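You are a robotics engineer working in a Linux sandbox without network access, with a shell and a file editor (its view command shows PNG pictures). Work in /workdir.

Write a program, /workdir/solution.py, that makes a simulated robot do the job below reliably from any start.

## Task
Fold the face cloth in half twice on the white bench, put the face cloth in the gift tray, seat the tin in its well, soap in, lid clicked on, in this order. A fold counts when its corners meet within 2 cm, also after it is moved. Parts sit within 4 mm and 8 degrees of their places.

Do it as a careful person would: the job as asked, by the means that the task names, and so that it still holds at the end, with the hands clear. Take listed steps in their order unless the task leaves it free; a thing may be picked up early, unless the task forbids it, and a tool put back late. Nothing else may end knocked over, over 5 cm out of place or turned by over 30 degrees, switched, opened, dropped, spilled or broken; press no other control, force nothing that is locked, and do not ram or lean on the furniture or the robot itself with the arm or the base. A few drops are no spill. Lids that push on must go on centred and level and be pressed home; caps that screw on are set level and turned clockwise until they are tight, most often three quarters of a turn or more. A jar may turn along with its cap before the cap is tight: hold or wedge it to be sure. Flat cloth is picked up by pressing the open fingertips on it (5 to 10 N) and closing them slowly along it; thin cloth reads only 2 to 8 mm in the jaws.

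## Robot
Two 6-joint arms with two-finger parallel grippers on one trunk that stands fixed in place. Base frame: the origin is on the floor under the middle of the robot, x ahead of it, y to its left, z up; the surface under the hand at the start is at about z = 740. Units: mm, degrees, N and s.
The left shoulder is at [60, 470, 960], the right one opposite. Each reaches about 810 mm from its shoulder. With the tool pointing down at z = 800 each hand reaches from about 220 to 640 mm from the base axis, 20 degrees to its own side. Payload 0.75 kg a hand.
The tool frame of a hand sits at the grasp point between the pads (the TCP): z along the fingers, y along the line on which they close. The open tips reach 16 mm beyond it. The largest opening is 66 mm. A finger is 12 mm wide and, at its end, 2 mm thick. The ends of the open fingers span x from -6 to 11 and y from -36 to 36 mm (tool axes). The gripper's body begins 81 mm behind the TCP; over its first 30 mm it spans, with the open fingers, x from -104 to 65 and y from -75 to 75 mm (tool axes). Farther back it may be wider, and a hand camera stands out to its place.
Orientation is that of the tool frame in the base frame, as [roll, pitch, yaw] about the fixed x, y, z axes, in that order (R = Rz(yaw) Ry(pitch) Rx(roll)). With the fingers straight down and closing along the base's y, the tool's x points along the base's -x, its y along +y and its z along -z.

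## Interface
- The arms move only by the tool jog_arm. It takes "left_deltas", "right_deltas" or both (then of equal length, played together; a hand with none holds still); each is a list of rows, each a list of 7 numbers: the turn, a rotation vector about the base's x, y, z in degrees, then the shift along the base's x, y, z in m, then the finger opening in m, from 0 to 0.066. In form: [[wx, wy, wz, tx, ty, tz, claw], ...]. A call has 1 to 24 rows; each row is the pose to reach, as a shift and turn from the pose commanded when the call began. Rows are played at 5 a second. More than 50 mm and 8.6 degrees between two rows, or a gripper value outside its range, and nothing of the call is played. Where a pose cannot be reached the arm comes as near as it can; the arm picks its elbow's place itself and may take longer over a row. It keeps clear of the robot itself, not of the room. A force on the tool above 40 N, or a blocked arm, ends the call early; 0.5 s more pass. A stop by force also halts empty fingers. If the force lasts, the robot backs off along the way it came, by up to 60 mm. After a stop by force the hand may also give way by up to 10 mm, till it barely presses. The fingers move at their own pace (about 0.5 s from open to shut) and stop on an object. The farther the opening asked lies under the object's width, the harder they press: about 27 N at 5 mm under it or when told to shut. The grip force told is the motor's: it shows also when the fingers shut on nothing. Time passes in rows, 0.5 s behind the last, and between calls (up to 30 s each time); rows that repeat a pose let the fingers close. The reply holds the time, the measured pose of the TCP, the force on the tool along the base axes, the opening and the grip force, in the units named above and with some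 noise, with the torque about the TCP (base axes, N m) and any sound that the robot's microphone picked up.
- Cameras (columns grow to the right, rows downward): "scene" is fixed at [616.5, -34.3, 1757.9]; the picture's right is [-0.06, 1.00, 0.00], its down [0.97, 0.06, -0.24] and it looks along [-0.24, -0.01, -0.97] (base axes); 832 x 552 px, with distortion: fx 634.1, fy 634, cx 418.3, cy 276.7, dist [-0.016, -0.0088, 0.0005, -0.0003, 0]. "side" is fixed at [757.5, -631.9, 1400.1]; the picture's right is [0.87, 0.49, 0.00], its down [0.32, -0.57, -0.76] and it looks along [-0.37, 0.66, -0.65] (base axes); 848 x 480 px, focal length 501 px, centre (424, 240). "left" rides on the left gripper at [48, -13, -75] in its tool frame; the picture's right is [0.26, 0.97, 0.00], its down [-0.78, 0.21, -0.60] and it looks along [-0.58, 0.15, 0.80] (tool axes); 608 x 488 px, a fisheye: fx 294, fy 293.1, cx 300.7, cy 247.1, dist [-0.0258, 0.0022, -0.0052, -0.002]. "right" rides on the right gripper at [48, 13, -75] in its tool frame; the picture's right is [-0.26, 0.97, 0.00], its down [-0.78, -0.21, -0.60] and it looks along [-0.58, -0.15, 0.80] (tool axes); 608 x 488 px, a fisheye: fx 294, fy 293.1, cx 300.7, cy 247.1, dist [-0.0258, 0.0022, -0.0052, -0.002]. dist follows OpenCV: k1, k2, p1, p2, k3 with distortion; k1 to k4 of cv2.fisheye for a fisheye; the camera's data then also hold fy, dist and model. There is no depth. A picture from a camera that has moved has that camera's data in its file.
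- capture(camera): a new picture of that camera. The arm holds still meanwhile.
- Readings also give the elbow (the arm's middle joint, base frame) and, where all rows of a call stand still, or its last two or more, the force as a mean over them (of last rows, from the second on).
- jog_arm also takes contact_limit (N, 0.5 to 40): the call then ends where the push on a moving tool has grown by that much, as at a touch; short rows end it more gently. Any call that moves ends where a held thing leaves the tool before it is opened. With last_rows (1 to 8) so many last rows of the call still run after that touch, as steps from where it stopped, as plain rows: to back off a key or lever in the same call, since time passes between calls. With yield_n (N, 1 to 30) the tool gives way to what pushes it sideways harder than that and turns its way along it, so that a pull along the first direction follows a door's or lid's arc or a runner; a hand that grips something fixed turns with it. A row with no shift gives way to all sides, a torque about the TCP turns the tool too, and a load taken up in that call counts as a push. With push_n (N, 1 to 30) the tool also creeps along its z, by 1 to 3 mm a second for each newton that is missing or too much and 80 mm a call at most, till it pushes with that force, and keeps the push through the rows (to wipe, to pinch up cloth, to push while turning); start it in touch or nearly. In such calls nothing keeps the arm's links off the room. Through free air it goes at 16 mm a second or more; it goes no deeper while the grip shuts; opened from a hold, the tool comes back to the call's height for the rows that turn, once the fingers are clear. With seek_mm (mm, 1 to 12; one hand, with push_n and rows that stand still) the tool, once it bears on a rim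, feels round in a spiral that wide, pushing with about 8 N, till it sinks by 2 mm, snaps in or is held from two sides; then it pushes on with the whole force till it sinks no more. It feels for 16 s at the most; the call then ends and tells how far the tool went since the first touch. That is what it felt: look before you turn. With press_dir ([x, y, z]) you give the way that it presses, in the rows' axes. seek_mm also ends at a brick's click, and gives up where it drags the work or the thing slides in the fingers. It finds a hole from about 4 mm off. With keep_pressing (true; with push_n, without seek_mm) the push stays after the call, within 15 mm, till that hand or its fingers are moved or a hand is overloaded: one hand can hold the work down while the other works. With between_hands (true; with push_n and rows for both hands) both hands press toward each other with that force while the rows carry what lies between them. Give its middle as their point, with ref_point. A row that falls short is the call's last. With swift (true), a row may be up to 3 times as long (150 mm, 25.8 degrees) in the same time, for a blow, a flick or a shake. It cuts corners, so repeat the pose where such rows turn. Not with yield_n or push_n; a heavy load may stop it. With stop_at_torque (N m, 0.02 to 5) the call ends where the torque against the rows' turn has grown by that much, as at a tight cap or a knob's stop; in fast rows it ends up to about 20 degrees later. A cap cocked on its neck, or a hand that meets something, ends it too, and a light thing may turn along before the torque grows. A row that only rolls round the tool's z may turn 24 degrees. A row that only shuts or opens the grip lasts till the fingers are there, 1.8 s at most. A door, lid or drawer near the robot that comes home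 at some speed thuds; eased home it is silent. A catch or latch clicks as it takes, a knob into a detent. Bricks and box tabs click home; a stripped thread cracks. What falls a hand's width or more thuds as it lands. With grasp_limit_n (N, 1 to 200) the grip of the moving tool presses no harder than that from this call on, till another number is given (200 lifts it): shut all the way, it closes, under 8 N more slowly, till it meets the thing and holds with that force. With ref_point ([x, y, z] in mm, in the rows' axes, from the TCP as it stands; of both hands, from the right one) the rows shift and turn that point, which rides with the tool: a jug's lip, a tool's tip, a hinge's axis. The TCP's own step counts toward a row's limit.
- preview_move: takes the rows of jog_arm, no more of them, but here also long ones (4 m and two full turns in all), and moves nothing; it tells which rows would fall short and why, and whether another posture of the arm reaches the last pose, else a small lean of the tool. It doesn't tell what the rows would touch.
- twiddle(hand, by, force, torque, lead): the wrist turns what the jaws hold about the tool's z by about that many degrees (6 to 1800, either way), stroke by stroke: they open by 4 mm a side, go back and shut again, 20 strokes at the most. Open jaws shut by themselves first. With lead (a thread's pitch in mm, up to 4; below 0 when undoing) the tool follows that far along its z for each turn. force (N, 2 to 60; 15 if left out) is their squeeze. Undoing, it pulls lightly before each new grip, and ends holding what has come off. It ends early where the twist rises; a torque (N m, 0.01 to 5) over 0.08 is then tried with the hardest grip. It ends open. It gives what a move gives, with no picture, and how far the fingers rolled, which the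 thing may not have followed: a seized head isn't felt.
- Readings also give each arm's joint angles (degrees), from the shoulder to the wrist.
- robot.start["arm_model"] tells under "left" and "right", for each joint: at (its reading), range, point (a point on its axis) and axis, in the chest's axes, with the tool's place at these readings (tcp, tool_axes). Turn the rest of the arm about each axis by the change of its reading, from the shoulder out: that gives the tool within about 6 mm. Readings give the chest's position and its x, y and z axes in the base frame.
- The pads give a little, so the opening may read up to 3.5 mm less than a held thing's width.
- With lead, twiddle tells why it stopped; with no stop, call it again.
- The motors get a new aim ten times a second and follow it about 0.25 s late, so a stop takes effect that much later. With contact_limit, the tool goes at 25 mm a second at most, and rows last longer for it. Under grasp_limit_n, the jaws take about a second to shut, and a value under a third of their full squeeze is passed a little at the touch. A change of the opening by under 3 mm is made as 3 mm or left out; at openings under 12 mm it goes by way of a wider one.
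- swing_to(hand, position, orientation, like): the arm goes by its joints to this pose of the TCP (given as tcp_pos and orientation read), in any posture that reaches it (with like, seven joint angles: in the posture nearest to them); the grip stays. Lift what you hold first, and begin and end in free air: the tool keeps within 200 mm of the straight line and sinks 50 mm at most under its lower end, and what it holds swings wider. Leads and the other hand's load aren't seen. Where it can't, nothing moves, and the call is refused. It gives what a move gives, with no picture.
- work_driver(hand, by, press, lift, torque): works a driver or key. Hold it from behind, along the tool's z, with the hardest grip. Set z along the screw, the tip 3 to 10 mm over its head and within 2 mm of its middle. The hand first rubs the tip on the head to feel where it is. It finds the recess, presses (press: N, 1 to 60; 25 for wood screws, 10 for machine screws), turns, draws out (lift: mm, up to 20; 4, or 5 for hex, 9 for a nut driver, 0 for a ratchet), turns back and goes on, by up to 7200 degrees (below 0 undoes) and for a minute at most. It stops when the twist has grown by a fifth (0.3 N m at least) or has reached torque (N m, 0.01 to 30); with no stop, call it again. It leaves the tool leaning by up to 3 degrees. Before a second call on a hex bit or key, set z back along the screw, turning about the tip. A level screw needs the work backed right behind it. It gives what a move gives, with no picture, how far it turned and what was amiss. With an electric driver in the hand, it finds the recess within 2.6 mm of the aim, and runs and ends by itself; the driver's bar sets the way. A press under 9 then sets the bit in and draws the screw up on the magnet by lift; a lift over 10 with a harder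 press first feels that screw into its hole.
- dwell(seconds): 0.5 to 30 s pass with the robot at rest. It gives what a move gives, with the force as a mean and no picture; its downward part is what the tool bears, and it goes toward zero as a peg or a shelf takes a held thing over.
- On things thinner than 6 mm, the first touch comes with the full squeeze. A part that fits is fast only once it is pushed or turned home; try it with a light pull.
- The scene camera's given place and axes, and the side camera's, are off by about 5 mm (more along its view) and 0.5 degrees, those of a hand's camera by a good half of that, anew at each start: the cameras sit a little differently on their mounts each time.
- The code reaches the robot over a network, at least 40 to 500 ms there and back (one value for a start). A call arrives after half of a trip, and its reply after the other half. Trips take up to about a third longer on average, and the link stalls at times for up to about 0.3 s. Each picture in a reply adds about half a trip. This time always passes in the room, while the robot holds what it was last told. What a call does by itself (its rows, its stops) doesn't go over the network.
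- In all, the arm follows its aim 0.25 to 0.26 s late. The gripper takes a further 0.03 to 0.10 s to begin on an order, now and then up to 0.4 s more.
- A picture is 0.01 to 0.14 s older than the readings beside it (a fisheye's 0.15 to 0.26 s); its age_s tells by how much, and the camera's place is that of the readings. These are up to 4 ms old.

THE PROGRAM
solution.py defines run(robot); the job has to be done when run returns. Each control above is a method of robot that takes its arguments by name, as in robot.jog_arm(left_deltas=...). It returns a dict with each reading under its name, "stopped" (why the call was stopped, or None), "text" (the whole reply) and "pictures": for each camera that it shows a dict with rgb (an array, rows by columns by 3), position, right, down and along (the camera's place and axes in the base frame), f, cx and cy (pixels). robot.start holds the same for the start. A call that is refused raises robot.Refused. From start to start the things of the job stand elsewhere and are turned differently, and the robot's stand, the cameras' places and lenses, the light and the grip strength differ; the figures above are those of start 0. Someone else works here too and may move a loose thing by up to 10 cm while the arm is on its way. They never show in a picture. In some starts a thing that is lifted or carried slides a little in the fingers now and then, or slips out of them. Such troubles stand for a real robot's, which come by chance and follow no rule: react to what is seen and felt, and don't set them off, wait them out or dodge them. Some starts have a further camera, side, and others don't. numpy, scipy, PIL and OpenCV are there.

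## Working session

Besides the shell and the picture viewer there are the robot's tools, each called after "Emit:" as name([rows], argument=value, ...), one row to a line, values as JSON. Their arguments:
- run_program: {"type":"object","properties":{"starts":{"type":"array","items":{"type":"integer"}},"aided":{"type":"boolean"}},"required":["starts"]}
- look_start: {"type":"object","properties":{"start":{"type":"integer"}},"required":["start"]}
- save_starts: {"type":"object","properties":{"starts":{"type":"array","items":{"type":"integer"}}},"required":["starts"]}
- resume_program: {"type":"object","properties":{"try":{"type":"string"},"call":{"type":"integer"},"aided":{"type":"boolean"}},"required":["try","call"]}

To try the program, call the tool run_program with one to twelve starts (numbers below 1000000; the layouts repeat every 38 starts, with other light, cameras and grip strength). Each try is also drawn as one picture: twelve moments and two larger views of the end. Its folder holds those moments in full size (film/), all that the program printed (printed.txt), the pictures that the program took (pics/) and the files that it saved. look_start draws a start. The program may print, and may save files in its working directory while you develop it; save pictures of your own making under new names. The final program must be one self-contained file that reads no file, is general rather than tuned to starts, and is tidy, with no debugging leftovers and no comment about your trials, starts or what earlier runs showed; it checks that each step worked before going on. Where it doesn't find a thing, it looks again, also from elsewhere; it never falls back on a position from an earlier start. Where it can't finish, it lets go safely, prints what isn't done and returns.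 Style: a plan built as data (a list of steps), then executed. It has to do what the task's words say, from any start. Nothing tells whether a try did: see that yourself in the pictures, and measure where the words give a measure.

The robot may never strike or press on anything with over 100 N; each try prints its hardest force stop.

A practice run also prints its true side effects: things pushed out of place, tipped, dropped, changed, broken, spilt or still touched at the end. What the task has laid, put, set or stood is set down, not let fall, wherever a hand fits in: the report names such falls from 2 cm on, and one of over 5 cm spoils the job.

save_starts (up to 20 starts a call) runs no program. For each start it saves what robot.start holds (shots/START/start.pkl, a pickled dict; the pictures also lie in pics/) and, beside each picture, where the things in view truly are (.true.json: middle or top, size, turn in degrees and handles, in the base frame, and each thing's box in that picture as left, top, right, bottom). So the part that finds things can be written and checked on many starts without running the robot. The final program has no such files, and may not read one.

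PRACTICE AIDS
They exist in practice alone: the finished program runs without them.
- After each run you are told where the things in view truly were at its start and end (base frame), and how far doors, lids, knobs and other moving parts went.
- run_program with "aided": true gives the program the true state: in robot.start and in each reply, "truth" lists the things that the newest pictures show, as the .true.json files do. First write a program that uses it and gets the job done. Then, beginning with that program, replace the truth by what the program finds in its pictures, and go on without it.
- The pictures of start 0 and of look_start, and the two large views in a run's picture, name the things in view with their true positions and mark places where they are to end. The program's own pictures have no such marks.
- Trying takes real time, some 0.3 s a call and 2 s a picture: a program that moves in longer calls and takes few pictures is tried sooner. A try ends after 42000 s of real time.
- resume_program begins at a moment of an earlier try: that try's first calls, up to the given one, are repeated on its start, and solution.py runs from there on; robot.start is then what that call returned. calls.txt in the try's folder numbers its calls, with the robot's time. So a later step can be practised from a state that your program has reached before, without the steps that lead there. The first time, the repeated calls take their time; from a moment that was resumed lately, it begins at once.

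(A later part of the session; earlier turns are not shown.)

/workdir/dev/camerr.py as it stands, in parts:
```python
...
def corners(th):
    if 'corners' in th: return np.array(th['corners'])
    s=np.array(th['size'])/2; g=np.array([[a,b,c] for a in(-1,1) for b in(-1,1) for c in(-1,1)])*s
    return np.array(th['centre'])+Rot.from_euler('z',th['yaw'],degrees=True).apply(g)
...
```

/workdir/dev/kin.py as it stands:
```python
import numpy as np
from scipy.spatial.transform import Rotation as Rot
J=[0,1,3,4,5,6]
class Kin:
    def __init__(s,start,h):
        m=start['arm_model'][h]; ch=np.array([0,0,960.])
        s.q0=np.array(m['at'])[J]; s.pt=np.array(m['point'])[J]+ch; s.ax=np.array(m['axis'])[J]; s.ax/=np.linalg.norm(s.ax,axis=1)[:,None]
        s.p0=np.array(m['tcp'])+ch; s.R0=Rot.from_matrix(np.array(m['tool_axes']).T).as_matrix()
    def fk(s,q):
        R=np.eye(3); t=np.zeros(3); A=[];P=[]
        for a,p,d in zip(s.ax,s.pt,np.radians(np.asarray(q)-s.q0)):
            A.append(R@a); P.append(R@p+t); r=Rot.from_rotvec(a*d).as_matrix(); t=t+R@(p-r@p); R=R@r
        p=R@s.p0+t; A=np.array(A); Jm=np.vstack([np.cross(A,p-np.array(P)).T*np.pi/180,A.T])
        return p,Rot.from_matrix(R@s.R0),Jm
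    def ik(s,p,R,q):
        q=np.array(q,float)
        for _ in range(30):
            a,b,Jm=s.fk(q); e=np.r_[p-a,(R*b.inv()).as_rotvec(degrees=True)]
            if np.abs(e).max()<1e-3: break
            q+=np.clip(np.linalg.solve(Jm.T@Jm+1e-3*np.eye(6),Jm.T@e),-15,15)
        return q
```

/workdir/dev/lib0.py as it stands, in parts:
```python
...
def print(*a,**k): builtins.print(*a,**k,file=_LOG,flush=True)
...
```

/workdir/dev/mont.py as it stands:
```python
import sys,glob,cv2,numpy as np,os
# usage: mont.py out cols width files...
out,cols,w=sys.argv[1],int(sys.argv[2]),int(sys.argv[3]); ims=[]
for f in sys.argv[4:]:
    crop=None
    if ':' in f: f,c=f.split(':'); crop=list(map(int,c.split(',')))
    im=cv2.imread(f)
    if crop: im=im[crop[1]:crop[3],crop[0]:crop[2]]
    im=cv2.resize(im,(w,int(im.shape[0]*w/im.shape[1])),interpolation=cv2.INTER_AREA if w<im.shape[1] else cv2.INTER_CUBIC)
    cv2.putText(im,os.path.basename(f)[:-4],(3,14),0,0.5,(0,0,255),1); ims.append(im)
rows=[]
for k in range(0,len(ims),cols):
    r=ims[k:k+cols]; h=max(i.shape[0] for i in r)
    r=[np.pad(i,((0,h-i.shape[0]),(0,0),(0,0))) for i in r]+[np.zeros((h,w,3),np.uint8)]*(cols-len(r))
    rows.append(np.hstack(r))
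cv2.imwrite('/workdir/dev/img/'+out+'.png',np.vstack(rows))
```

View /workdir/dev/img/a.png

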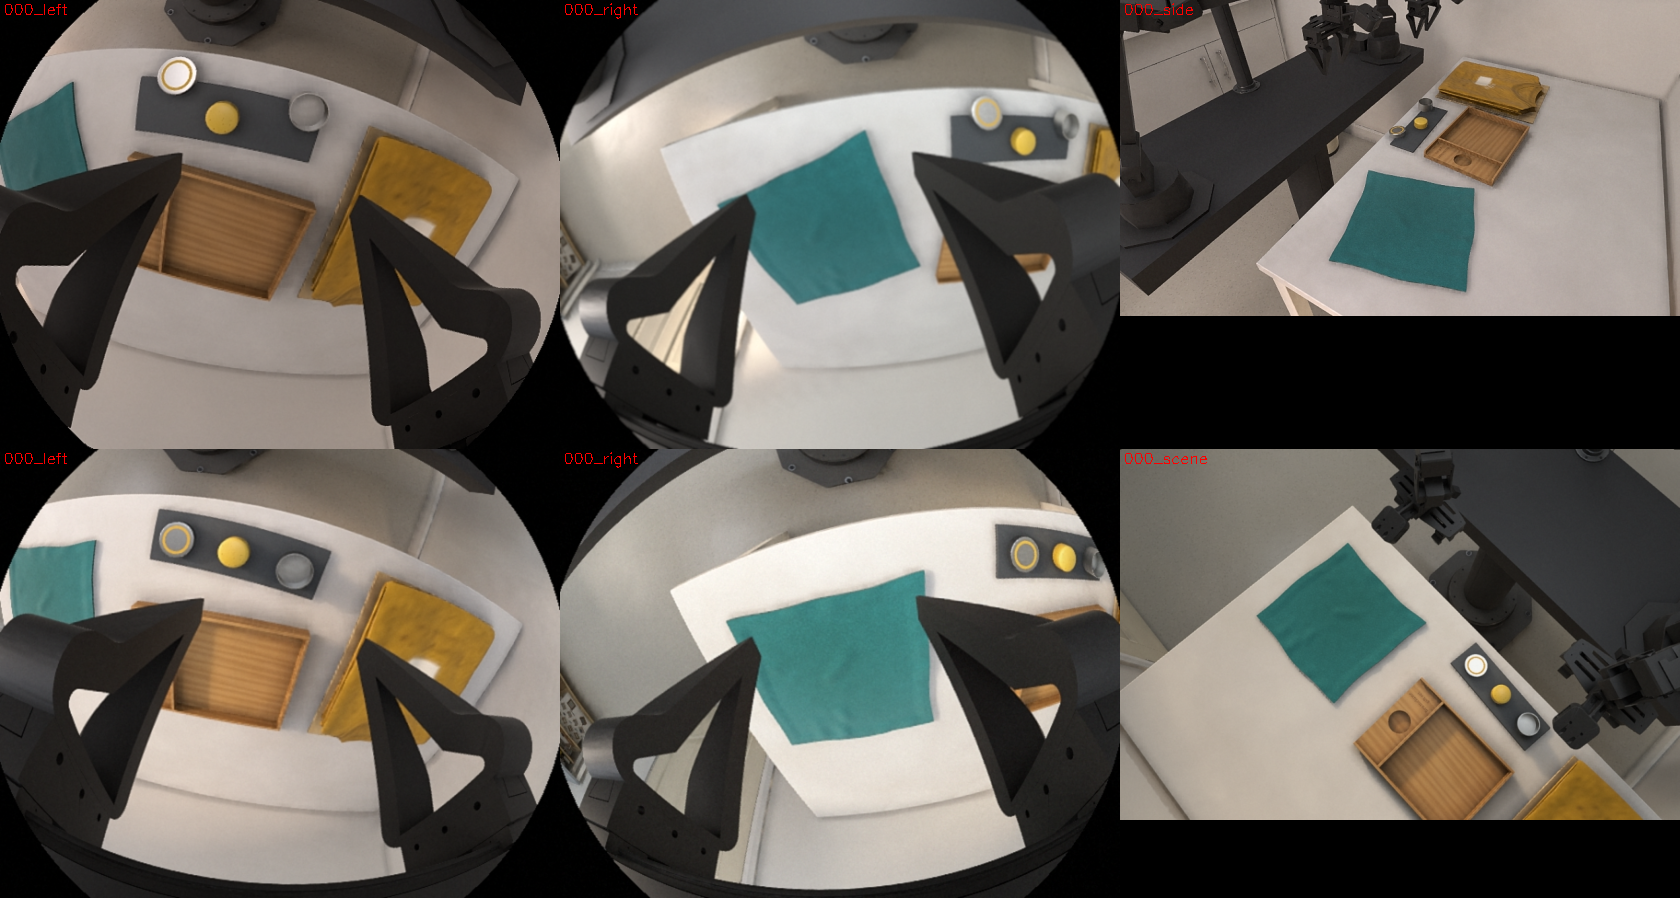

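```bash
cd /workdir; cat dev/an2.py; python3 dev/an2.py 2>&1 | tail -20; python3 -c "
import pickle
s=pickle.load(open('shots/0/start.pkl','rb'))
print(s['arm_model']['left']); print({k:v for k,v in s['pictures']['left'].items() if k!='rgb'}); print(list(s))"
```

```text
import sys; sys.path.insert(0,'dev')
from kin import *
import pickle
from scipy.optimize import least_squares
np.set_printoptions(precision=2,suppress=True,linewidth=200)
O=pickle.load(open('dev/poseerr.pkl','rb'))
for st in (2,3):
    s=pickle.load(open(f'shots/{st}/start.pkl','rb')); K=Kin(s,'left'); D=[o for o in O if o[0]==st and np.abs(o[2]).max()<15]
    def res(x,mode):
        out=[]
        for _,w,dt,q,p,ori,cp in D:
            q=np.array(q)[J]; _,R,Jm=K.fk(q); arm=np.array(p)-cp; tcp=dt+np.cross(np.radians(w),arm)
            e=Jm@x[:6]
            pw=e[3:]+R.apply(x[6:9])+x[15:18]; pt=(e[:3] if mode else 0)+R.apply(x[9:12])+x[12:15]
            out.append(np.r_[(pw-w)/.15,(pt-tcp)/.6])
        return np.array(out)
    for mode in (0,1):
        x=least_squares(lambda x:np.r_[res(x,mode).ravel(),x/([2]*6+[.3]*3+[3]*3+[10]*3+[.3]*3)],np.zeros(18),loss='soft_l1').x
        print(st,mode,x,'\n   rms',res(x,mode).std(0)*[.15,.15,.15,.6,.6,.6])
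2 0 [-0.95  0.17  0.17  2.01  0.25  1.14 -0.15  0.16 -0.02  0.37  1.86  2.   -0.19  0.98  1.53 -0.02 -0.08  0.02] 
   rms [0.05 0.1  0.03 0.29 0.42 0.56]
2 1 [-0.79 -0.11  0.23  1.95  0.45  1.28 -0.17  0.17 -0.02  0.41  0.85  1.98  2.04 -0.53  1.71 -0.06 -0.04  0.08] 
   rms [0.05 0.1  0.03 0.11 0.18 0.42]
3 0 [-0.13 -0.25 -0.25  1.42 -0.09  1.44  0.17 -0.01 -0.03 -1.28  0.63  3.46 -2.02  0.29  3.36 -0.11  0.09  0.  ] 
   rms [0.08 0.23 0.09 0.61 0.41 0.78]
3 1 [ 0.07 -0.25 -0.13  1.43 -0.16  1.58  0.15 -0.01 -0.03 -1.47  0.41  1.4  -0.2   5.58 -1.89 -0.13  0.03  0.05] 
   rms [0.08 0.23 0.09 0.37 0.39 0.65]
{'at': [38.36, -1.65, 0.0, 94.11, 0.13, 88.76, 38.18], 'range': [[-175.0, 175.0], [-104.0, 70.0], [0.0, 0.0], [2.0, 178.0], [-175.0, 175.0], [-105.0, 126.0], [-175.0, 175.0]], 'point': [[60.0, 470.0, -48.0], [60.0, 470.0, 0.0], [60.0, 470.0, 0.0], [99.9, 438.4, 301.6], [256.6, 314.4, 293.0], [334.9, 252.4, 288.7], [333.1, 253.6, 184.0]], 'axis': [[0.0, 0.0, -1.0], [0.6206, 0.7841, 0.0], [0.0, 0.0, 0.0], [0.6206, 0.7841, 0.0], [-0.7834, 0.62, 0.0429], [0.6205, 0.7842, -0.0022], [0.0181, -0.0114, 0.9998]], 'slides': [False, False, False, False, False, False, False], 'tcp': [331.4, 254.7, 89.0], 'tool_axes': [[-0.9998, 0.0022, 0.0173], [0.0024, 0.9999, 0.0114], [-0.0173, 0.0114, -0.9998]]}
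{'position': array([ 285. ,  241.1, 1123.8]), 'right': array([-0.2547,  0.9669,  0.0169]), 'down': array([0.7866, 0.197 , 0.5852]), 'along': array([ 0.5625,  0.1623, -0.8107]), 'f': 294.0, 'cx': 300.7, 'cy': 247.1, 'fy': 293.1, 'dist': array([-0.0258,  0.0022, -0.0052, -0.002 ]), 'model': 'fisheye', 'age_s': 0.225}
['stopped', 'text', 'time', 'left_tcp_pos', 'left_orientation', 'left_force', 'left_ft_torque', 'left_grip_width', 'left_finger_force', 'left_joint angles', 'left_elbow', 'right_tcp_pos', 'right_orientation', 'right_force', 'right_ft_torque', 'right_grip_width', 'right_finger_force', 'right_joint angles', 'right_elbow', 'chest position', 'chest axes', 'pictures', 'arm_model']
```

```bash
cd /workdir; ls runs/006_start0/pics | grep png | tr '\n' ' '; python3 dev/mont.py a 3 540 runs/006_start0/pics/*right.png; 
```

```text
000_left.png 000_right.png 000_scene.png 000_side.png 012_scene.png 019_scene.png 021_scene.png 027_right.png 031_right.png 032_side.png 034_side.png 035_right.png 038_side.png 041_side.png 042_right.png 046_right.png 048_side.png 049_scene.png 
```

View /workdir/dev/img/a.png

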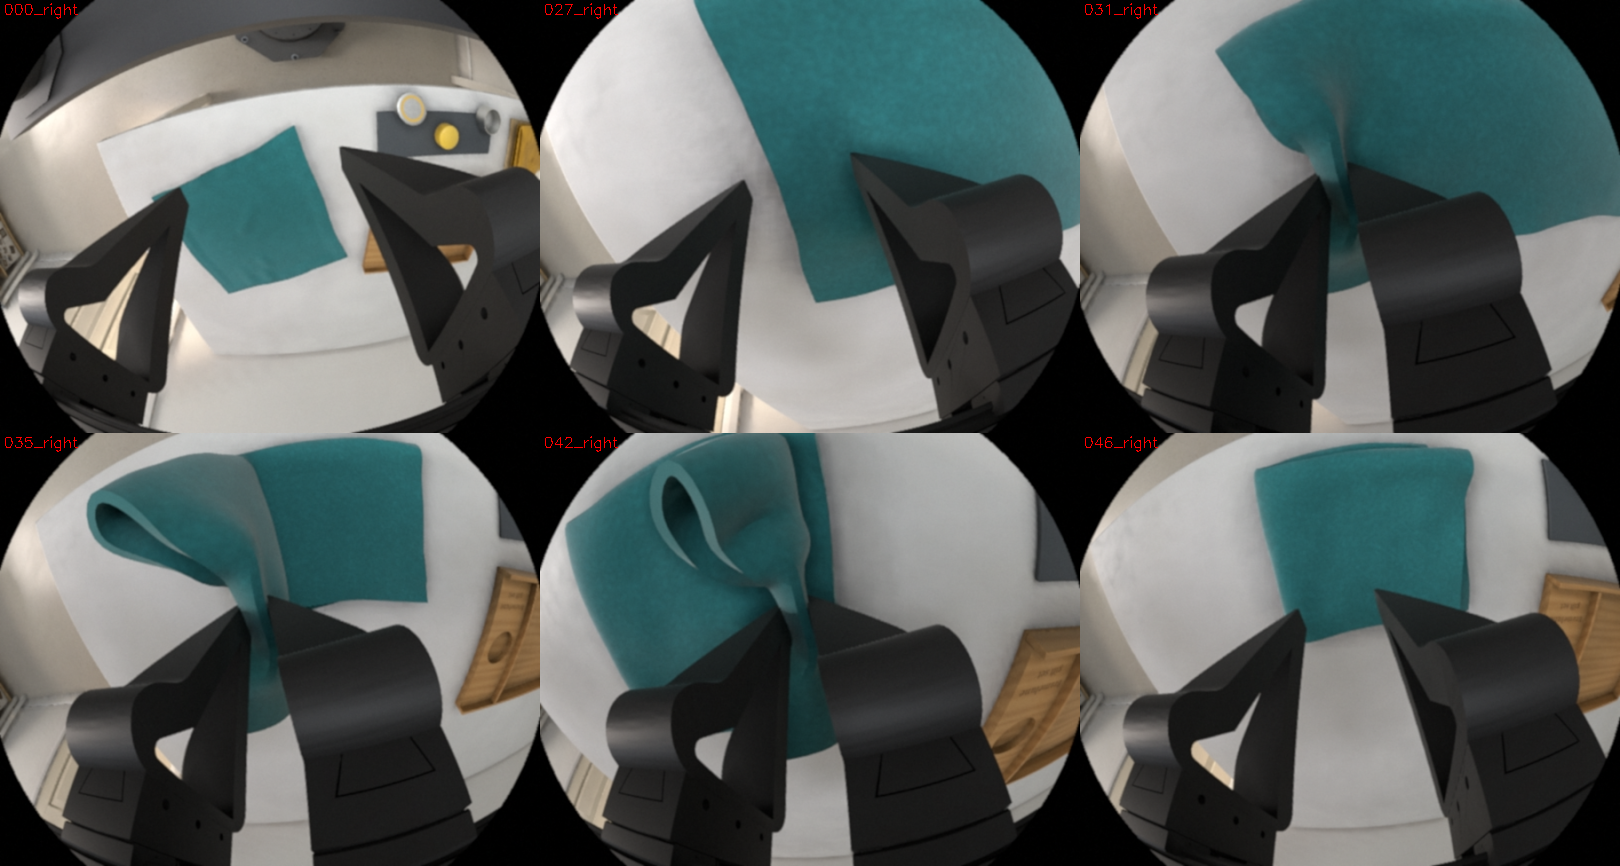

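```bash
mkdir -p /workdir/src; cd /workdir/src
cat > a_base.py <<'EOF'
"""Folds a face cloth twice, lays it in a gift tray and packs a soap tin beside it.

Lengths are in mm, angles in degrees and forces in N. A pose is a 4 x 4 matrix.
The world frame is the base frame, with its height tied to the bench top.
"""
import copy
from collections import namedtuple

import cv2
import numpy as np

BENCH = 740.0
WORK_AREA = (170.0, 930.0, -620.0, 640.0)   # x from, x to, y from, y to
UP = np.array([0.0, 0.0, 1.0])
HANDS = ("left", "right")
SIDE = {"left": 1, "right": -1}

# The tray in its own frame: x runs toward the end with the well.
TRAY_HALF = (151.0, 111.0)
TRAY_WALL, TRAY_HEIGHT, TRAY_FLOOR = 6.0, 28.0, 5.0
DIVIDER_X, BLOCK_HEIGHT = 70.0, 15.0
WELL_X, WELL_RADIUS = 112.0, 26.6
COMPARTMENT_X = -37.5


class Trouble(Exception):
    """A step did not go as meant and has to be begun anew."""


# ---------------------------------------------------------------- geometry

def unit(vector):
    vector = np.asarray(vector, float)
    return vector / np.linalg.norm(vector, axis=-1, keepdims=True)


def heading(azimuth):
    return np.array([np.cos(np.radians(azimuth)), np.sin(np.radians(azimuth)), 0.0])


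def azimuth_of(vector):
    return float(np.degrees(np.arctan2(vector[1], vector[0])))


def wrapped(angle):
    return (angle + 180.0) % 360.0 - 180.0


def level(point, height):
    return np.array([point[0], point[1], height], float)


def turn(vector):
    return cv2.Rodrigues(np.radians(np.asarray(vector, float)))[0]


def turn_vector(rotation):
    skew = (rotation - rotation.T)[[2, 0, 1], [1, 2, 0]] / 2
    sine = np.linalg.norm(skew)
    return skew * np.degrees(np.arctan2(sine, (np.trace(rotation) - 1) / 2)) / max(sine, 1e-12)


def frame(position=(0, 0, 0), rotation=np.eye(3)):
    pose = np.eye(4)
    pose[:3, :3], pose[:3, 3] = rotation, position
    return pose


def inverse(pose):
    return frame(-pose[:3, 3] @ pose[:3, :3], pose[:3, :3].T)


def place(pose, points):
    return np.asarray(points, float) @ pose[:3, :3].T + pose[:3, 3]


def nudged(pose, step):
    """The pose shifted by step[:3] and turned about its own origin by step[3:]."""
    return frame(pose[:3, 3] + step[:3], turn(step[3:]) @ pose[:3, :3])


def moved(pose, shift):
    return frame(pose[:3, 3] + shift, pose[:3, :3])


def step_between(start, end):
    return np.r_[end[:3, 3] - start[:3, 3], turn_vector(end[:3, :3] @ start[:3, :3].T)]


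def solve(misfit, guess, spread, scale, rounds=4):
    """Robust least squares for unknowns that are expected within spread of zero."""
    x, spread = np.array(guess, float), np.asarray(spread, float)
    for _ in range(rounds):
        error = misfit(x)
        slopes = np.array([(misfit(x + dx) - error) / 1e-3 for dx in np.eye(len(x)) * 1e-3])
        weighted = slopes / (1 + (error / scale) ** 2)
        x -= np.linalg.solve(weighted @ slopes.T + np.diag(spread ** -2.0), weighted @ error + x / spread ** 2)
    return x
EOF
cat > b_view.py <<'EOF'


# ---------------------------------------------------------------- pictures

def stated_pose(picture):
    u, _, v = np.linalg.svd(np.array([picture["right"], picture["down"], picture["along"]], float).T)
    return frame(picture["position"], u @ v)


def sample(image, pixels):
    """Image values at fractional pixels, given as an array of rows x columns x 2."""
    return cv2.remap(image, pixels.astype(np.float32), None, cv2.INTER_LINEAR, borderMode=cv2.BORDER_CONSTANT)


class Chart:
    """A grid on a level plane, for looking at a picture as from straight above."""

    def __init__(self, height, cell, area=WORK_AREA):
        self.cell, self.origin = cell, np.array([area[0], area[2], height])
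        x, y = np.meshgrid(np.arange(area[0], area[1], cell), np.arange(area[2], area[3], cell))
        self.points = np.dstack([x, y, np.full_like(x, height)]).astype(float)

    @classmethod
    def around(cls, point, radius, cell):
        return cls(point[2], cell, (point[0] - radius, point[0] + radius, point[1] - radius, point[1] + radius))

    def world(self, cells):
        cells = np.asarray(cells, float)
        return self.origin + self.cell * np.concatenate([cells, 0 * cells[..., :1]], -1)


class View:
    """A picture, its lens and the pose of the camera that took it."""

    def __init__(self, picture, pose):
        self.pose = pose
        self.focal = np.array([picture["f"], picture.get("fy", picture["f"])], float)
        self.centre = np.array([picture["cx"], picture["cy"]], float)
        self.fisheye = picture.get("model") == "fisheye"
        self.dist = np.array(picture.get("dist", [0.0] * 5), float)
        self.rgb = cv2.GaussianBlur(np.asarray(picture["rgb"], np.float32)[..., :3], (0, 0), 0.7)
        self.clear = np.zeros(self.rgb.shape[:2], np.uint8)
        self.clear[2:-2, 2:-2] = 1
        if self.fisheye:
            rows, columns = np.indices(self.clear.shape)
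            self.clear[np.hypot(columns - self.centre[0], rows - self.centre[1]) > self.focal[0]] = 0
        red, green, blue = np.moveaxis((self.rgb + 6) / self.bench_colour(), 2, 0)
        self.warm = (red - blue) / (red + blue)
        self.teal = (green - red) / (green + red)
        self.yellow = (green - blue) / (green + blue)
        self.light = (red + green + blue) / 3
        self.tone = np.sqrt(np.dstack([red, green, blue]))

    def bench_colour(self):
        colours = sample(self.rgb, self.project(Chart(BENCH, 8.0).points)).reshape(-1, 3)
        colours = colours[colours.min(1) > 0.6 * colours.max(1)]
        if len(colours) < 50:
            return np.full(3, 180.0, np.float32)
        brightness = colours.sum(1)
        return np.median(colours[brightness >= np.median(brightness)], 0) + 6

    def posed(self, pose):
        view = copy.copy(self)
        view.pose = pose
        return view

    def project(self, points):
        x, y, z = np.moveaxis((np.asarray(points, float) - self.pose[:3, 3]) @ self.pose[:3, :3], -1, 0)
        k = self.dist
        if self.fisheye:
            radius = np.hypot(x, y) + 1e-9
            angle = np.minimum(np.arctan2(radius, z), 1.4)
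            a = angle ** 2
            gain = angle * (1 + a * (k[0] + a * (k[1] + a * (k[2] + a * k[3])))) / radius
            x, y = x * gain, y * gain
        else:
            x, y = x / np.maximum(z, 1.0), y / np.maximum(z, 1.0)
            a = x * x + y * y
            b = np.minimum(a, 1.5)
            gain = 1 + b * (k[0] + b * (k[1] + b * k[4]))
            x, y = (x * gain + 2 * k[2] * x * y + k[3] * (a + 2 * x * x),
                    y * gain + 2 * k[3] * x * y + k[2] * (a + 2 * y * y))
        return np.stack([x, y], -1) * self.focal + self.centre

    def hide(self, corners):
        """Marks what the convex body with these corners covers."""
        pixels = self.project(corners[:, None] + np.linspace(0, 1, 3)[:, None, None, None] * (corners - corners[:, None]))
        cv2.fillConvexPoly(self.clear, cv2.convexHull(pixels.reshape(-1, 2).round().astype(np.int32)), 0)

    def at(self, image, points):
        pixels = self.project(points)
        return sample(image, pixels) if pixels.ndim == 3 else sample(image, pixels.reshape(1, -1, 2))[0]

    def sees(self, points):
        return self.at(self.clear, points) > 0

    def across(self, image, points, tangents, offsets):
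        """Slope of the image across model edges, toward their right-hand side in the picture."""
        pixels = self.project(points)
        along = unit(self.project(points + 0.1 * tangents) - pixels + 1e-12)
        normals = along[:, ::-1] * [-1, 1]
        line = pixels[:, None] + normals[:, None] * offsets[:, None]
        profile = np.mean([sample(image, line + along[:, None] * k) for k in (-1.5, 0, 1.5)], 0)
        return pixels, normals, np.gradient(profile, offsets, axis=1)

    def edges(self, image, points, tangents, reach, least, sign=0):
        """For each model point, the strongest edge within reach: its pixel, normal and whether there is one."""
        offsets = np.arange(-reach - 1, reach + 1.1, 0.5)
        pixels, normals, slope = self.across(image, points, tangents, offsets)
        strength = np.linalg.norm(slope, axis=2) if slope.ndim == 3 else sign * slope if sign else np.abs(slope)
        inner = strength[:, 1:-1]
        peaks = inner * (inner >= strength[:, :-2]) * (inner >= strength[:, 2:])
        best = 1 + np.argmax(peaks * (1 - 0.6 * (offsets[1:-1] / (reach + 1)) ** 2), 1)
        before, top, after = (strength[np.arange(len(best)), best + k] for k in (-1, 0, 1))
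        offset = offsets[best] + 0.25 * np.clip((before - after) / np.minimum(before - 2 * top + after, -1e-9), -1, 1)
        found = pixels + normals * offset[:, None]
        return found, normals, (top > least) & (np.abs(offset) < reach) & (sample(self.clear, found[None])[0] > 0)


Fit = namedtuple("Fit", "pose support seen")


def fit_shape(views, shape, guess, spread, reaches, channel="tone", least=0.008, sign=0):
    """Moves a shape's edges onto those in the views.

    shape(eye) gives points and tangents of the edges that show from an eye in the shape's frame.
    support is the part of the points in sight that has an edge close by, seen the part that is in sight.
    """
    x = np.zeros(6)
    for reach in reaches:
        pose, matches, in_sight, total = nudged(guess, x), [], 0, 0
        for view in views:
            points, tangents = shape(place(inverse(pose), view.pose[:3, 3]))
            found, normals, good = view.edges(getattr(view, channel), place(pose, points), tangents @ pose[:3, :3].T,
                                              reach, least, sign)
            visible = view.sees(place(pose, points))
            good &= visible
            matches.append((view, points[good], found[good], normals[good]))
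            in_sight, total = in_sight + visible.sum(), total + len(points)

        def misfit(step):
            trial = nudged(guess, step)
            return np.concatenate([((view.project(place(trial, points)) - found) * normals).sum(1)
                                   for view, points, found, normals in matches])

        x = solve(misfit, x, spread, max(reach / 5, 0.6), rounds=3)
    return Fit(nudged(guess, x), np.sum(np.abs(misfit(x)) < 1.0) / max(in_sight, 1), in_sight / total)


def line(start, end, count):
    start, end = np.array(start, float), np.array(end, float)
    return np.linspace(start, end, count), np.tile(unit(end - start), (count, 1))


def circle(radius, height, count=48, centre=(0, 0)):
    angles = np.arange(count) * 2 * np.pi / count
    out = np.stack([np.cos(angles), np.sin(angles), 0 * angles], 1)
    return out * radius + [*centre, height], np.cross(UP, out)


def joined(parts):
    return np.vstack([part[0] for part in parts]), np.vstack([part[1] for part in parts])


# ---------------------------------------------------------------- the fingers

def finger_edges(opening):
    """The fingers' outline as a hand camera sees it, in the tool frame."""
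    parts = []
    for side in (-1, 1):
        for start, end, count in (((14.61, 13.85, -14), (9.12, 1.72, 13.6), 20), ((6.67, -0.2, 16), (0.26, -0.2, 16), 5),
                                  ((-1.99, 0, 13.6), (-14.09, 3.07, -24), 24)):
            points, tangents = line(start, end, count)
            parts.append(((points + [0, opening / 2, 0]) * [1, side, 1], tangents * [side, 1, side]))
    return joined(parts)


def finger_bodies(opening):
    """Corners of convex bodies that hold the fingers and their knuckles, in the tool frame."""
    blade = [(10, -1.2, 17), (-2.5, -1.2, 17), (10, 2, 17), (-2.5, 2, 17), (22, -1.2, -45), (-24, 3, -45),
             (23, 30, -45), (-24, 30, -45)]
    knuckle = [(24, -1.2, -28), (24, 34, -28), (-24, 3, -45), (-24, 40, -40), (24, -1.2, -70), (24, 45, -70),
               (-40, 3, -70), (-40, 60, -70)]
    return [(np.array(body) + [0, opening / 2, 0]) * [1, side, 1] for body in (blade, knuckle) for side in (-1, 1)]


# ---------------------------------------------------------------- the tray

def tray_outline(eye):
    """The edges between tray and bench, anticlockwise."""
    x, y = TRAY_HALF
    right, left = (0 if side * eye[1] > y else TRAY_HEIGHT for side in (-1, 1))
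    closed, open_ = 0 if eye[0] < -x else TRAY_HEIGHT, 0 if eye[0] > x else BLOCK_HEIGHT
    return joined([line((5 - x, -y, right), (x - 5, -y, right), 48), line((x, 12 - y, open_), (x, y - 12, open_), 34),
                   line((x - 5, y, left), (5 - x, y, left), 48), line((-x, y - 5, closed), (-x, 5 - y, closed), 34)])


def tray_edges(eye):
    x, y, top = TRAY_HALF[0] - TRAY_WALL, TRAY_HALF[1] - TRAY_WALL, TRAY_HEIGHT
    parts = [tray_outline(eye), circle(WELL_RADIUS, BLOCK_HEIGHT, centre=(WELL_X, 0))]
    parts += [line((at, 5 - y, top), (at, y - 5, top), 30) for at in (-x, DIVIDER_X, DIVIDER_X + TRAY_WALL)]
    for side in (-y, y):
        parts += [line((5 - x, side, top), (DIVIDER_X - 5, side, top), 30), line((82, side, top), (x, side, top), 10)]
    return joined(parts)


def search_tray(view):
    """The place and turn of the wooden rectangle that has bare bench round it."""
    chart = Chart(BENCH + TRAY_HEIGHT / 2, 5.0)
    wood = (view.warm > 0.2) & (view.yellow < 0.42)
    evidence = np.where(wood, 1.0, np.where(view.light > 0.35, -1.0, 0.0)).astype(np.float32) * view.clear
    evidence = view.at(evidence, chart.points)
    grid = Chart.around(np.zeros(3), 220, chart.cell).points
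    best = (0.0, None)
    for yaw in range(0, 180, 4):
        beyond = (np.abs(grid @ turn(UP * yaw))[..., :2] - TRAY_HALF).max(2)
        kernel = np.select([beyond < -40, beyond < 0, beyond < 25], [0.3, 1.0, -1.0]).astype(np.float32)
        score = cv2.filter2D(evidence, -1, kernel / np.abs(kernel).sum(), borderType=cv2.BORDER_CONSTANT)
        _, peak, _, cell = cv2.minMaxLoc(score)
        if peak > best[0]:
            best = (peak, frame(level(chart.world(cell), BENCH), turn(UP * yaw)))
    return best[1] if best[0] > 0.3 else None


def find_tray(view, spread):
    """The tray's pose from one view, or None."""
    rough = search_tray(view)
    if rough is None:
        return None
    fits = []
    for flip in (0, 180):
        guess = rough @ frame(rotation=turn(UP * flip))
        outline = fit_shape([view], tray_outline, guess, spread, (20, 12, 6), "warm", 0.01, -1)
        fits.append(fit_shape([view], tray_edges, outline.pose, spread, (4, 3, 2)))
    fit = max(fits, key=lambda each: each.support)
    return fit if fit.support > 0.5 and fit.seen > 0.4 else None
EOF
cd /workdir; cat > dev/ld.py <<'EOF'
import glob,pickle,json,sys,time
import numpy as np
np.set_printoptions(precision=2,suppress=True,linewidth=200)
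def load(g,parts='abcdefgh'):
    for f in sorted(glob.glob('/workdir/src/[%s]_*.py'%parts)): exec(compile(open(f).read(),f,'exec'),g)
def start(i): return pickle.load(open(f'/workdir/shots/{i}/start.pkl','rb'))
def truth(i):
    out={}
    for c in('scene','left','right','side'):
        for t in json.load(open(f'/workdir/shots/{i}/pics/000_{c}.true.json'))['things']:
            if 'centre' in t or t['name']=='white bench': out.setdefault(t['name'],t)
    return out
def grid(ims,cols,w,name='a'):
    import cv2
    ims=[cv2.resize(np.ascontiguousarray(i),(w,int(i.shape[0]*w/i.shape[1])),interpolation=cv2.INTER_AREA if w<i.shape[1] else cv2.INTER_CUBIC) for i in ims]; rows=[]
    for k in range(0,len(ims),cols):
        r=ims[k:k+cols]; h=max(i.shape[0] for i in r)
        rows.append(np.hstack([np.pad(i,((0,h-i.shape[0]),(0,0),(0,0))) for i in r]+[np.zeros((h,w,3),np.uint8)]*(cols-len(r))))
    cv2.imwrite(f'/workdir/dev/img/{name}.png',np.vstack(rows)[:,:,::-1])
EOF
cat > dev/t1.py <<'EOF'
from ld import *
load(globals())
from scipy.spatial.transform import Rotation as Rot
for i in range(38):
    s=start(i); t=truth(i)['gift tray']; out=[]
    for c in ('scene','left'):
        t0=time.time(); p=s['pictures'][c]; v=View(p,stated_pose(p))
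        if c!='scene':
            T=frame(s[c+'_tcp_pos'],Rot.from_euler('xyz',s[c+'_orientation'],degrees=True).as_matrix())
            for b in finger_bodies(66): v.hide(place(T,b))
        f=find_tray(v,[15,15,10,2,2,5] if c!='scene' else [15,15,8,.5,.5,5])
        out.append(None if f is None else '%s %5.1f s%.2f v%.2f'%((f.pose[:3,3]-level(t['centre'],740)).round(),wrapped(azimuth_of(f.pose[:3,0])-t['yaw']),f.support,f.seen))
    print(i,*out,'%.1f'%(time.time()-t0))
EOF
python3 dev/t1.py
```

```text
0 [-11.   9.  -1.]  -0.1 s1.00 v1.00 [-8. 28. 21.]  92.5 s0.58 v0.81 0.3
1 [-1. -9.  3.]  -0.2 s1.00 v0.95 [ 8. 27.  3.]   0.8 s0.87 v0.82 0.3
2 [-3.  3. -1.]  -0.8 s1.00 v1.00 [ 76.  51. -47.]  89.4 s0.62 v0.91 0.3
3 [ -2.  -1. -14.]   0.4 s0.73 v1.00 [ 1. -1. -2.]  -1.6 s0.83 v0.57 0.3
4 [-3. -3. -4.]  -0.3 s1.00 v1.00 [-0. -9. -6.]  -1.0 s0.89 v0.49 0.3
5 [-4. -7. -7.]  -1.1 s0.99 v0.89 [  1.  10. -12.]   0.0 s0.68 v0.53 0.3
6 [ -0.  -4. -10.]   0.3 s1.00 v1.00 [3. 4. 0.]   1.0 s0.86 v0.60 0.3
7 [  2.   2. -14.]  -0.6 s0.90 v1.00 [53.  7.  7.] -96.1 s0.52 v0.73 0.3
8 [ 8. -9.  1.]  -0.4 s0.88 v1.00 [  3. -19.  -4.]  -4.2 s0.84 v0.81 0.3
9 [ -0.   0. -10.]  -0.6 s0.95 v1.00 [  2. -13.   2.]  -5.1 s1.00 v0.65 0.3
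10 [ 5. -0.  9.]  -0.3 s0.99 v1.00 [  3. -24.  -1.]  -3.5 s0.87 v0.51 0.3
11 [-1.  8. -1.]   0.1 s0.84 v1.00 [-4.  8. -9.]   3.4 s0.84 v0.56 0.3
12 [-12.   3.   2.]   0.0 s0.97 v1.00 [3. 2. 0.]   2.0 s0.89 v0.64 0.3
13 [-5.  6. 14.]  -0.4 s0.95 v1.00 [ 1. -8. -2.]  -5.1 s0.89 v0.64 0.3
14 [-7.  6. -6.]  -0.2 s0.91 v1.00 [-16.  35. -14.] -89.3 s0.60 v0.69 0.2
15 [-5. -9.  2.]   0.6 s0.99 v0.90 [-10.  42. -23.] -90.3 s0.60 v0.81 0.3
16 [-0.  2.  8.]   0.3 s0.85 v1.00 [-4. -8.  0.]   0.6 s0.92 v0.62 0.3
17 [ 3.  2. 11.]  -0.4 s0.99 v1.00 [  6.  32. -14.]  -2.1 s0.91 v0.68 0.3
18 [  5.  -2. -11.]   0.1 s0.99 v1.00 [-14.   7. -24.]  -3.0 s0.83 v0.49 0.3
19 [-1. -9. -1.]   0.2 s0.98 v1.00 [ -7. -21.  -2.]  -2.4 s0.93 v0.69 0.3
20 [-8.  3. -5.]   0.2 s1.00 v1.00 [ 1. -3. -9.]   3.3 s0.92 v0.47 0.3
21 [-10.  -6. -14.]   0.6 s1.00 v0.87 [-20.  -2. -19.]  -2.1 s0.78 v0.56 0.3
22 [ 6. -2. -6.]  -0.8 s0.84 v1.00 [-7.  9. -6.]   1.0 s0.81 v0.70 0.3
23 [ 2. -3. -3.]  -0.2 s0.80 v1.00 [ -2. -28.   1.]   3.5 s0.91 v0.60 0.3
24 [ 1. -8. -1.]   0.6 s0.90 v1.00 [-12.  -3.  -9.]  -2.8 s0.97 v0.71 0.3
25 [-6. -0.  0.]  -0.3 s1.00 v1.00 [ 5.  1. -7.]  -3.1 s0.85 v0.58 0.3
26 [-4. -2. -3.]  -0.5 s0.94 v0.98 [ -9.   1. -16.]  -4.7 s0.69 v0.50 0.3
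27 [ -9. -10. -12.]   0.4 s0.96 v1.00 [ -2. -22.   8.]  -1.5 s0.98 v0.74 0.3
28 [ 7. -7.  3.]   0.3 s0.91 v1.00 [-5.  3. -0.]  -1.2 s0.97 v0.73 0.3
29 [-5. -6. -5.]   0.4 s0.84 v1.00 [-7. -6. -6.]   0.2 s0.99 v0.57 0.3
30 [5. 5. 1.]   0.4 s0.88 v1.00 [12.  8.  3.]   2.2 s1.00 v0.57 0.3
31 [ 3. -1. -5.]   0.4 s0.87 v1.00 [-3. -5.  1.]  -0.5 s0.80 v0.57 0.3
32 [8. 3. 6.]  -0.1 s1.00 v1.00 [12.  1. -3.]  -1.1 s0.74 v0.57 0.3
33 [-12.  -4.  -6.]  -0.5 s1.00 v1.00 [ -5. -11.  -5.]  -4.4 s0.85 v0.45 0.3
34 [-8. -6. -4.]  -0.8 s1.00 v1.00 [ -5. -13.   7.]  -2.8 s0.93 v0.58 0.3
35 [-2.  9. -0.]   0.4 s0.86 v1.00 [-10.  15. -15.]  -1.9 s0.85 v0.56 0.3
36 [  5.   2. -16.]  -0.0 s0.66 v1.00 [-15.  -3.  -2.]  -4.6 s0.99 v0.71 0.4
37 [12. -8.  7.]   0.4 s0.97 v1.00 [22. 16. 21.] -83.6 s0.66 v0.84 0.3
```

```bash
cd /workdir; cat >> dev/ld.py <<'EOF'
def draw(v,sets,scale=1,crop=None,mask=True):
    import cv2
    im=v.rgb.copy()
    if mask: im[v.clear==0]=im[v.clear==0]*0.6+[70,0,70]
    im=cv2.resize(im.astype(np.uint8),None,fx=scale,fy=scale,interpolation=cv2.INTER_CUBIC)
    for P,col in sets:
        for p in v.project(P).reshape(-1,3-1): cv2.circle(im,(int(round((p[0]+.5)*scale-.5)),int(round((p[1]+.5)*scale-.5))),1,col,-1)
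    if crop is not None:
        c=v.project(crop[0])*scale; r=crop[1]*scale; im=np.pad(im,((r,r),(r,r),(0,0))); im=im[int(c[1]):int(c[1])+2*r,int(c[0]):int(c[0])+2*r]
    return im
EOF
cat > dev/t2.py <<'EOF'
from ld import *
load(globals())
from scipy.spatial.transform import Rotation as Rot
ims=[]
for i in (3,36):
    s=start(i); p=s['pictures']['scene']; v=View(p,stated_pose(p)); f=find_tray(v,[15,15,8,.5,.5,5])
    ims.append(draw(v,[(place(f.pose,tray_edges(place(inverse(f.pose),v.pose[:3,3]))[0]),(0,255,0))],2,(f.pose[:3,3],140)))
log=pickle.load(open('runs/006_start0/log.pkl','rb')); L=[]
for n,k,r in log:
    if n!='capture': last=r
    elif 'right' in r['pictures']: L.append({**last,**r})
for s,c in ((start(0),'left'),(L[0],'right'),(L[2],'right'),(L[4],'right')):
    p=s['pictures'][c]; v=View(p,stated_pose(p)); w=s[c+'_grip_width']
    T=frame(s[c+'_tcp_pos'],Rot.from_euler('xyz',s[c+'_orientation'],degrees=True).as_matrix())
    v.dark=np.minimum(v.rgb.max(2),110)/255
    f=fit_shape([v],lambda e:finger_edges(w),T,[2.5]*3+[.25]*3,(28,20,12,8,5,3),'dark',0.015,1)
    print(w,step_between(np.eye(4),inverse(T)@f.pose),f.support)
    for b in finger_bodies(w): v.hide(place(f.pose,b))
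    ims.append(draw(v,[(place(f.pose,finger_edges(w)[0]),(0,255,0))]))
grid(ims,3,560)
EOF
python3 dev/t2.py
```

```text
66.0 [ 0.55 -3.66 -4.35  0.    0.11  0.  ] 1.0
42.9 [ 2.76  1.   -7.15  0.03  0.07  0.23] 0.8571428571428571
8.6 [ 0.69 -0.98 -0.8   0.   -0.04 -0.01] 0.42857142857142855
30.4 [ 1.91 -1.02 -2.99  0.21  0.07 -0.28] 0.9183673469387755
```

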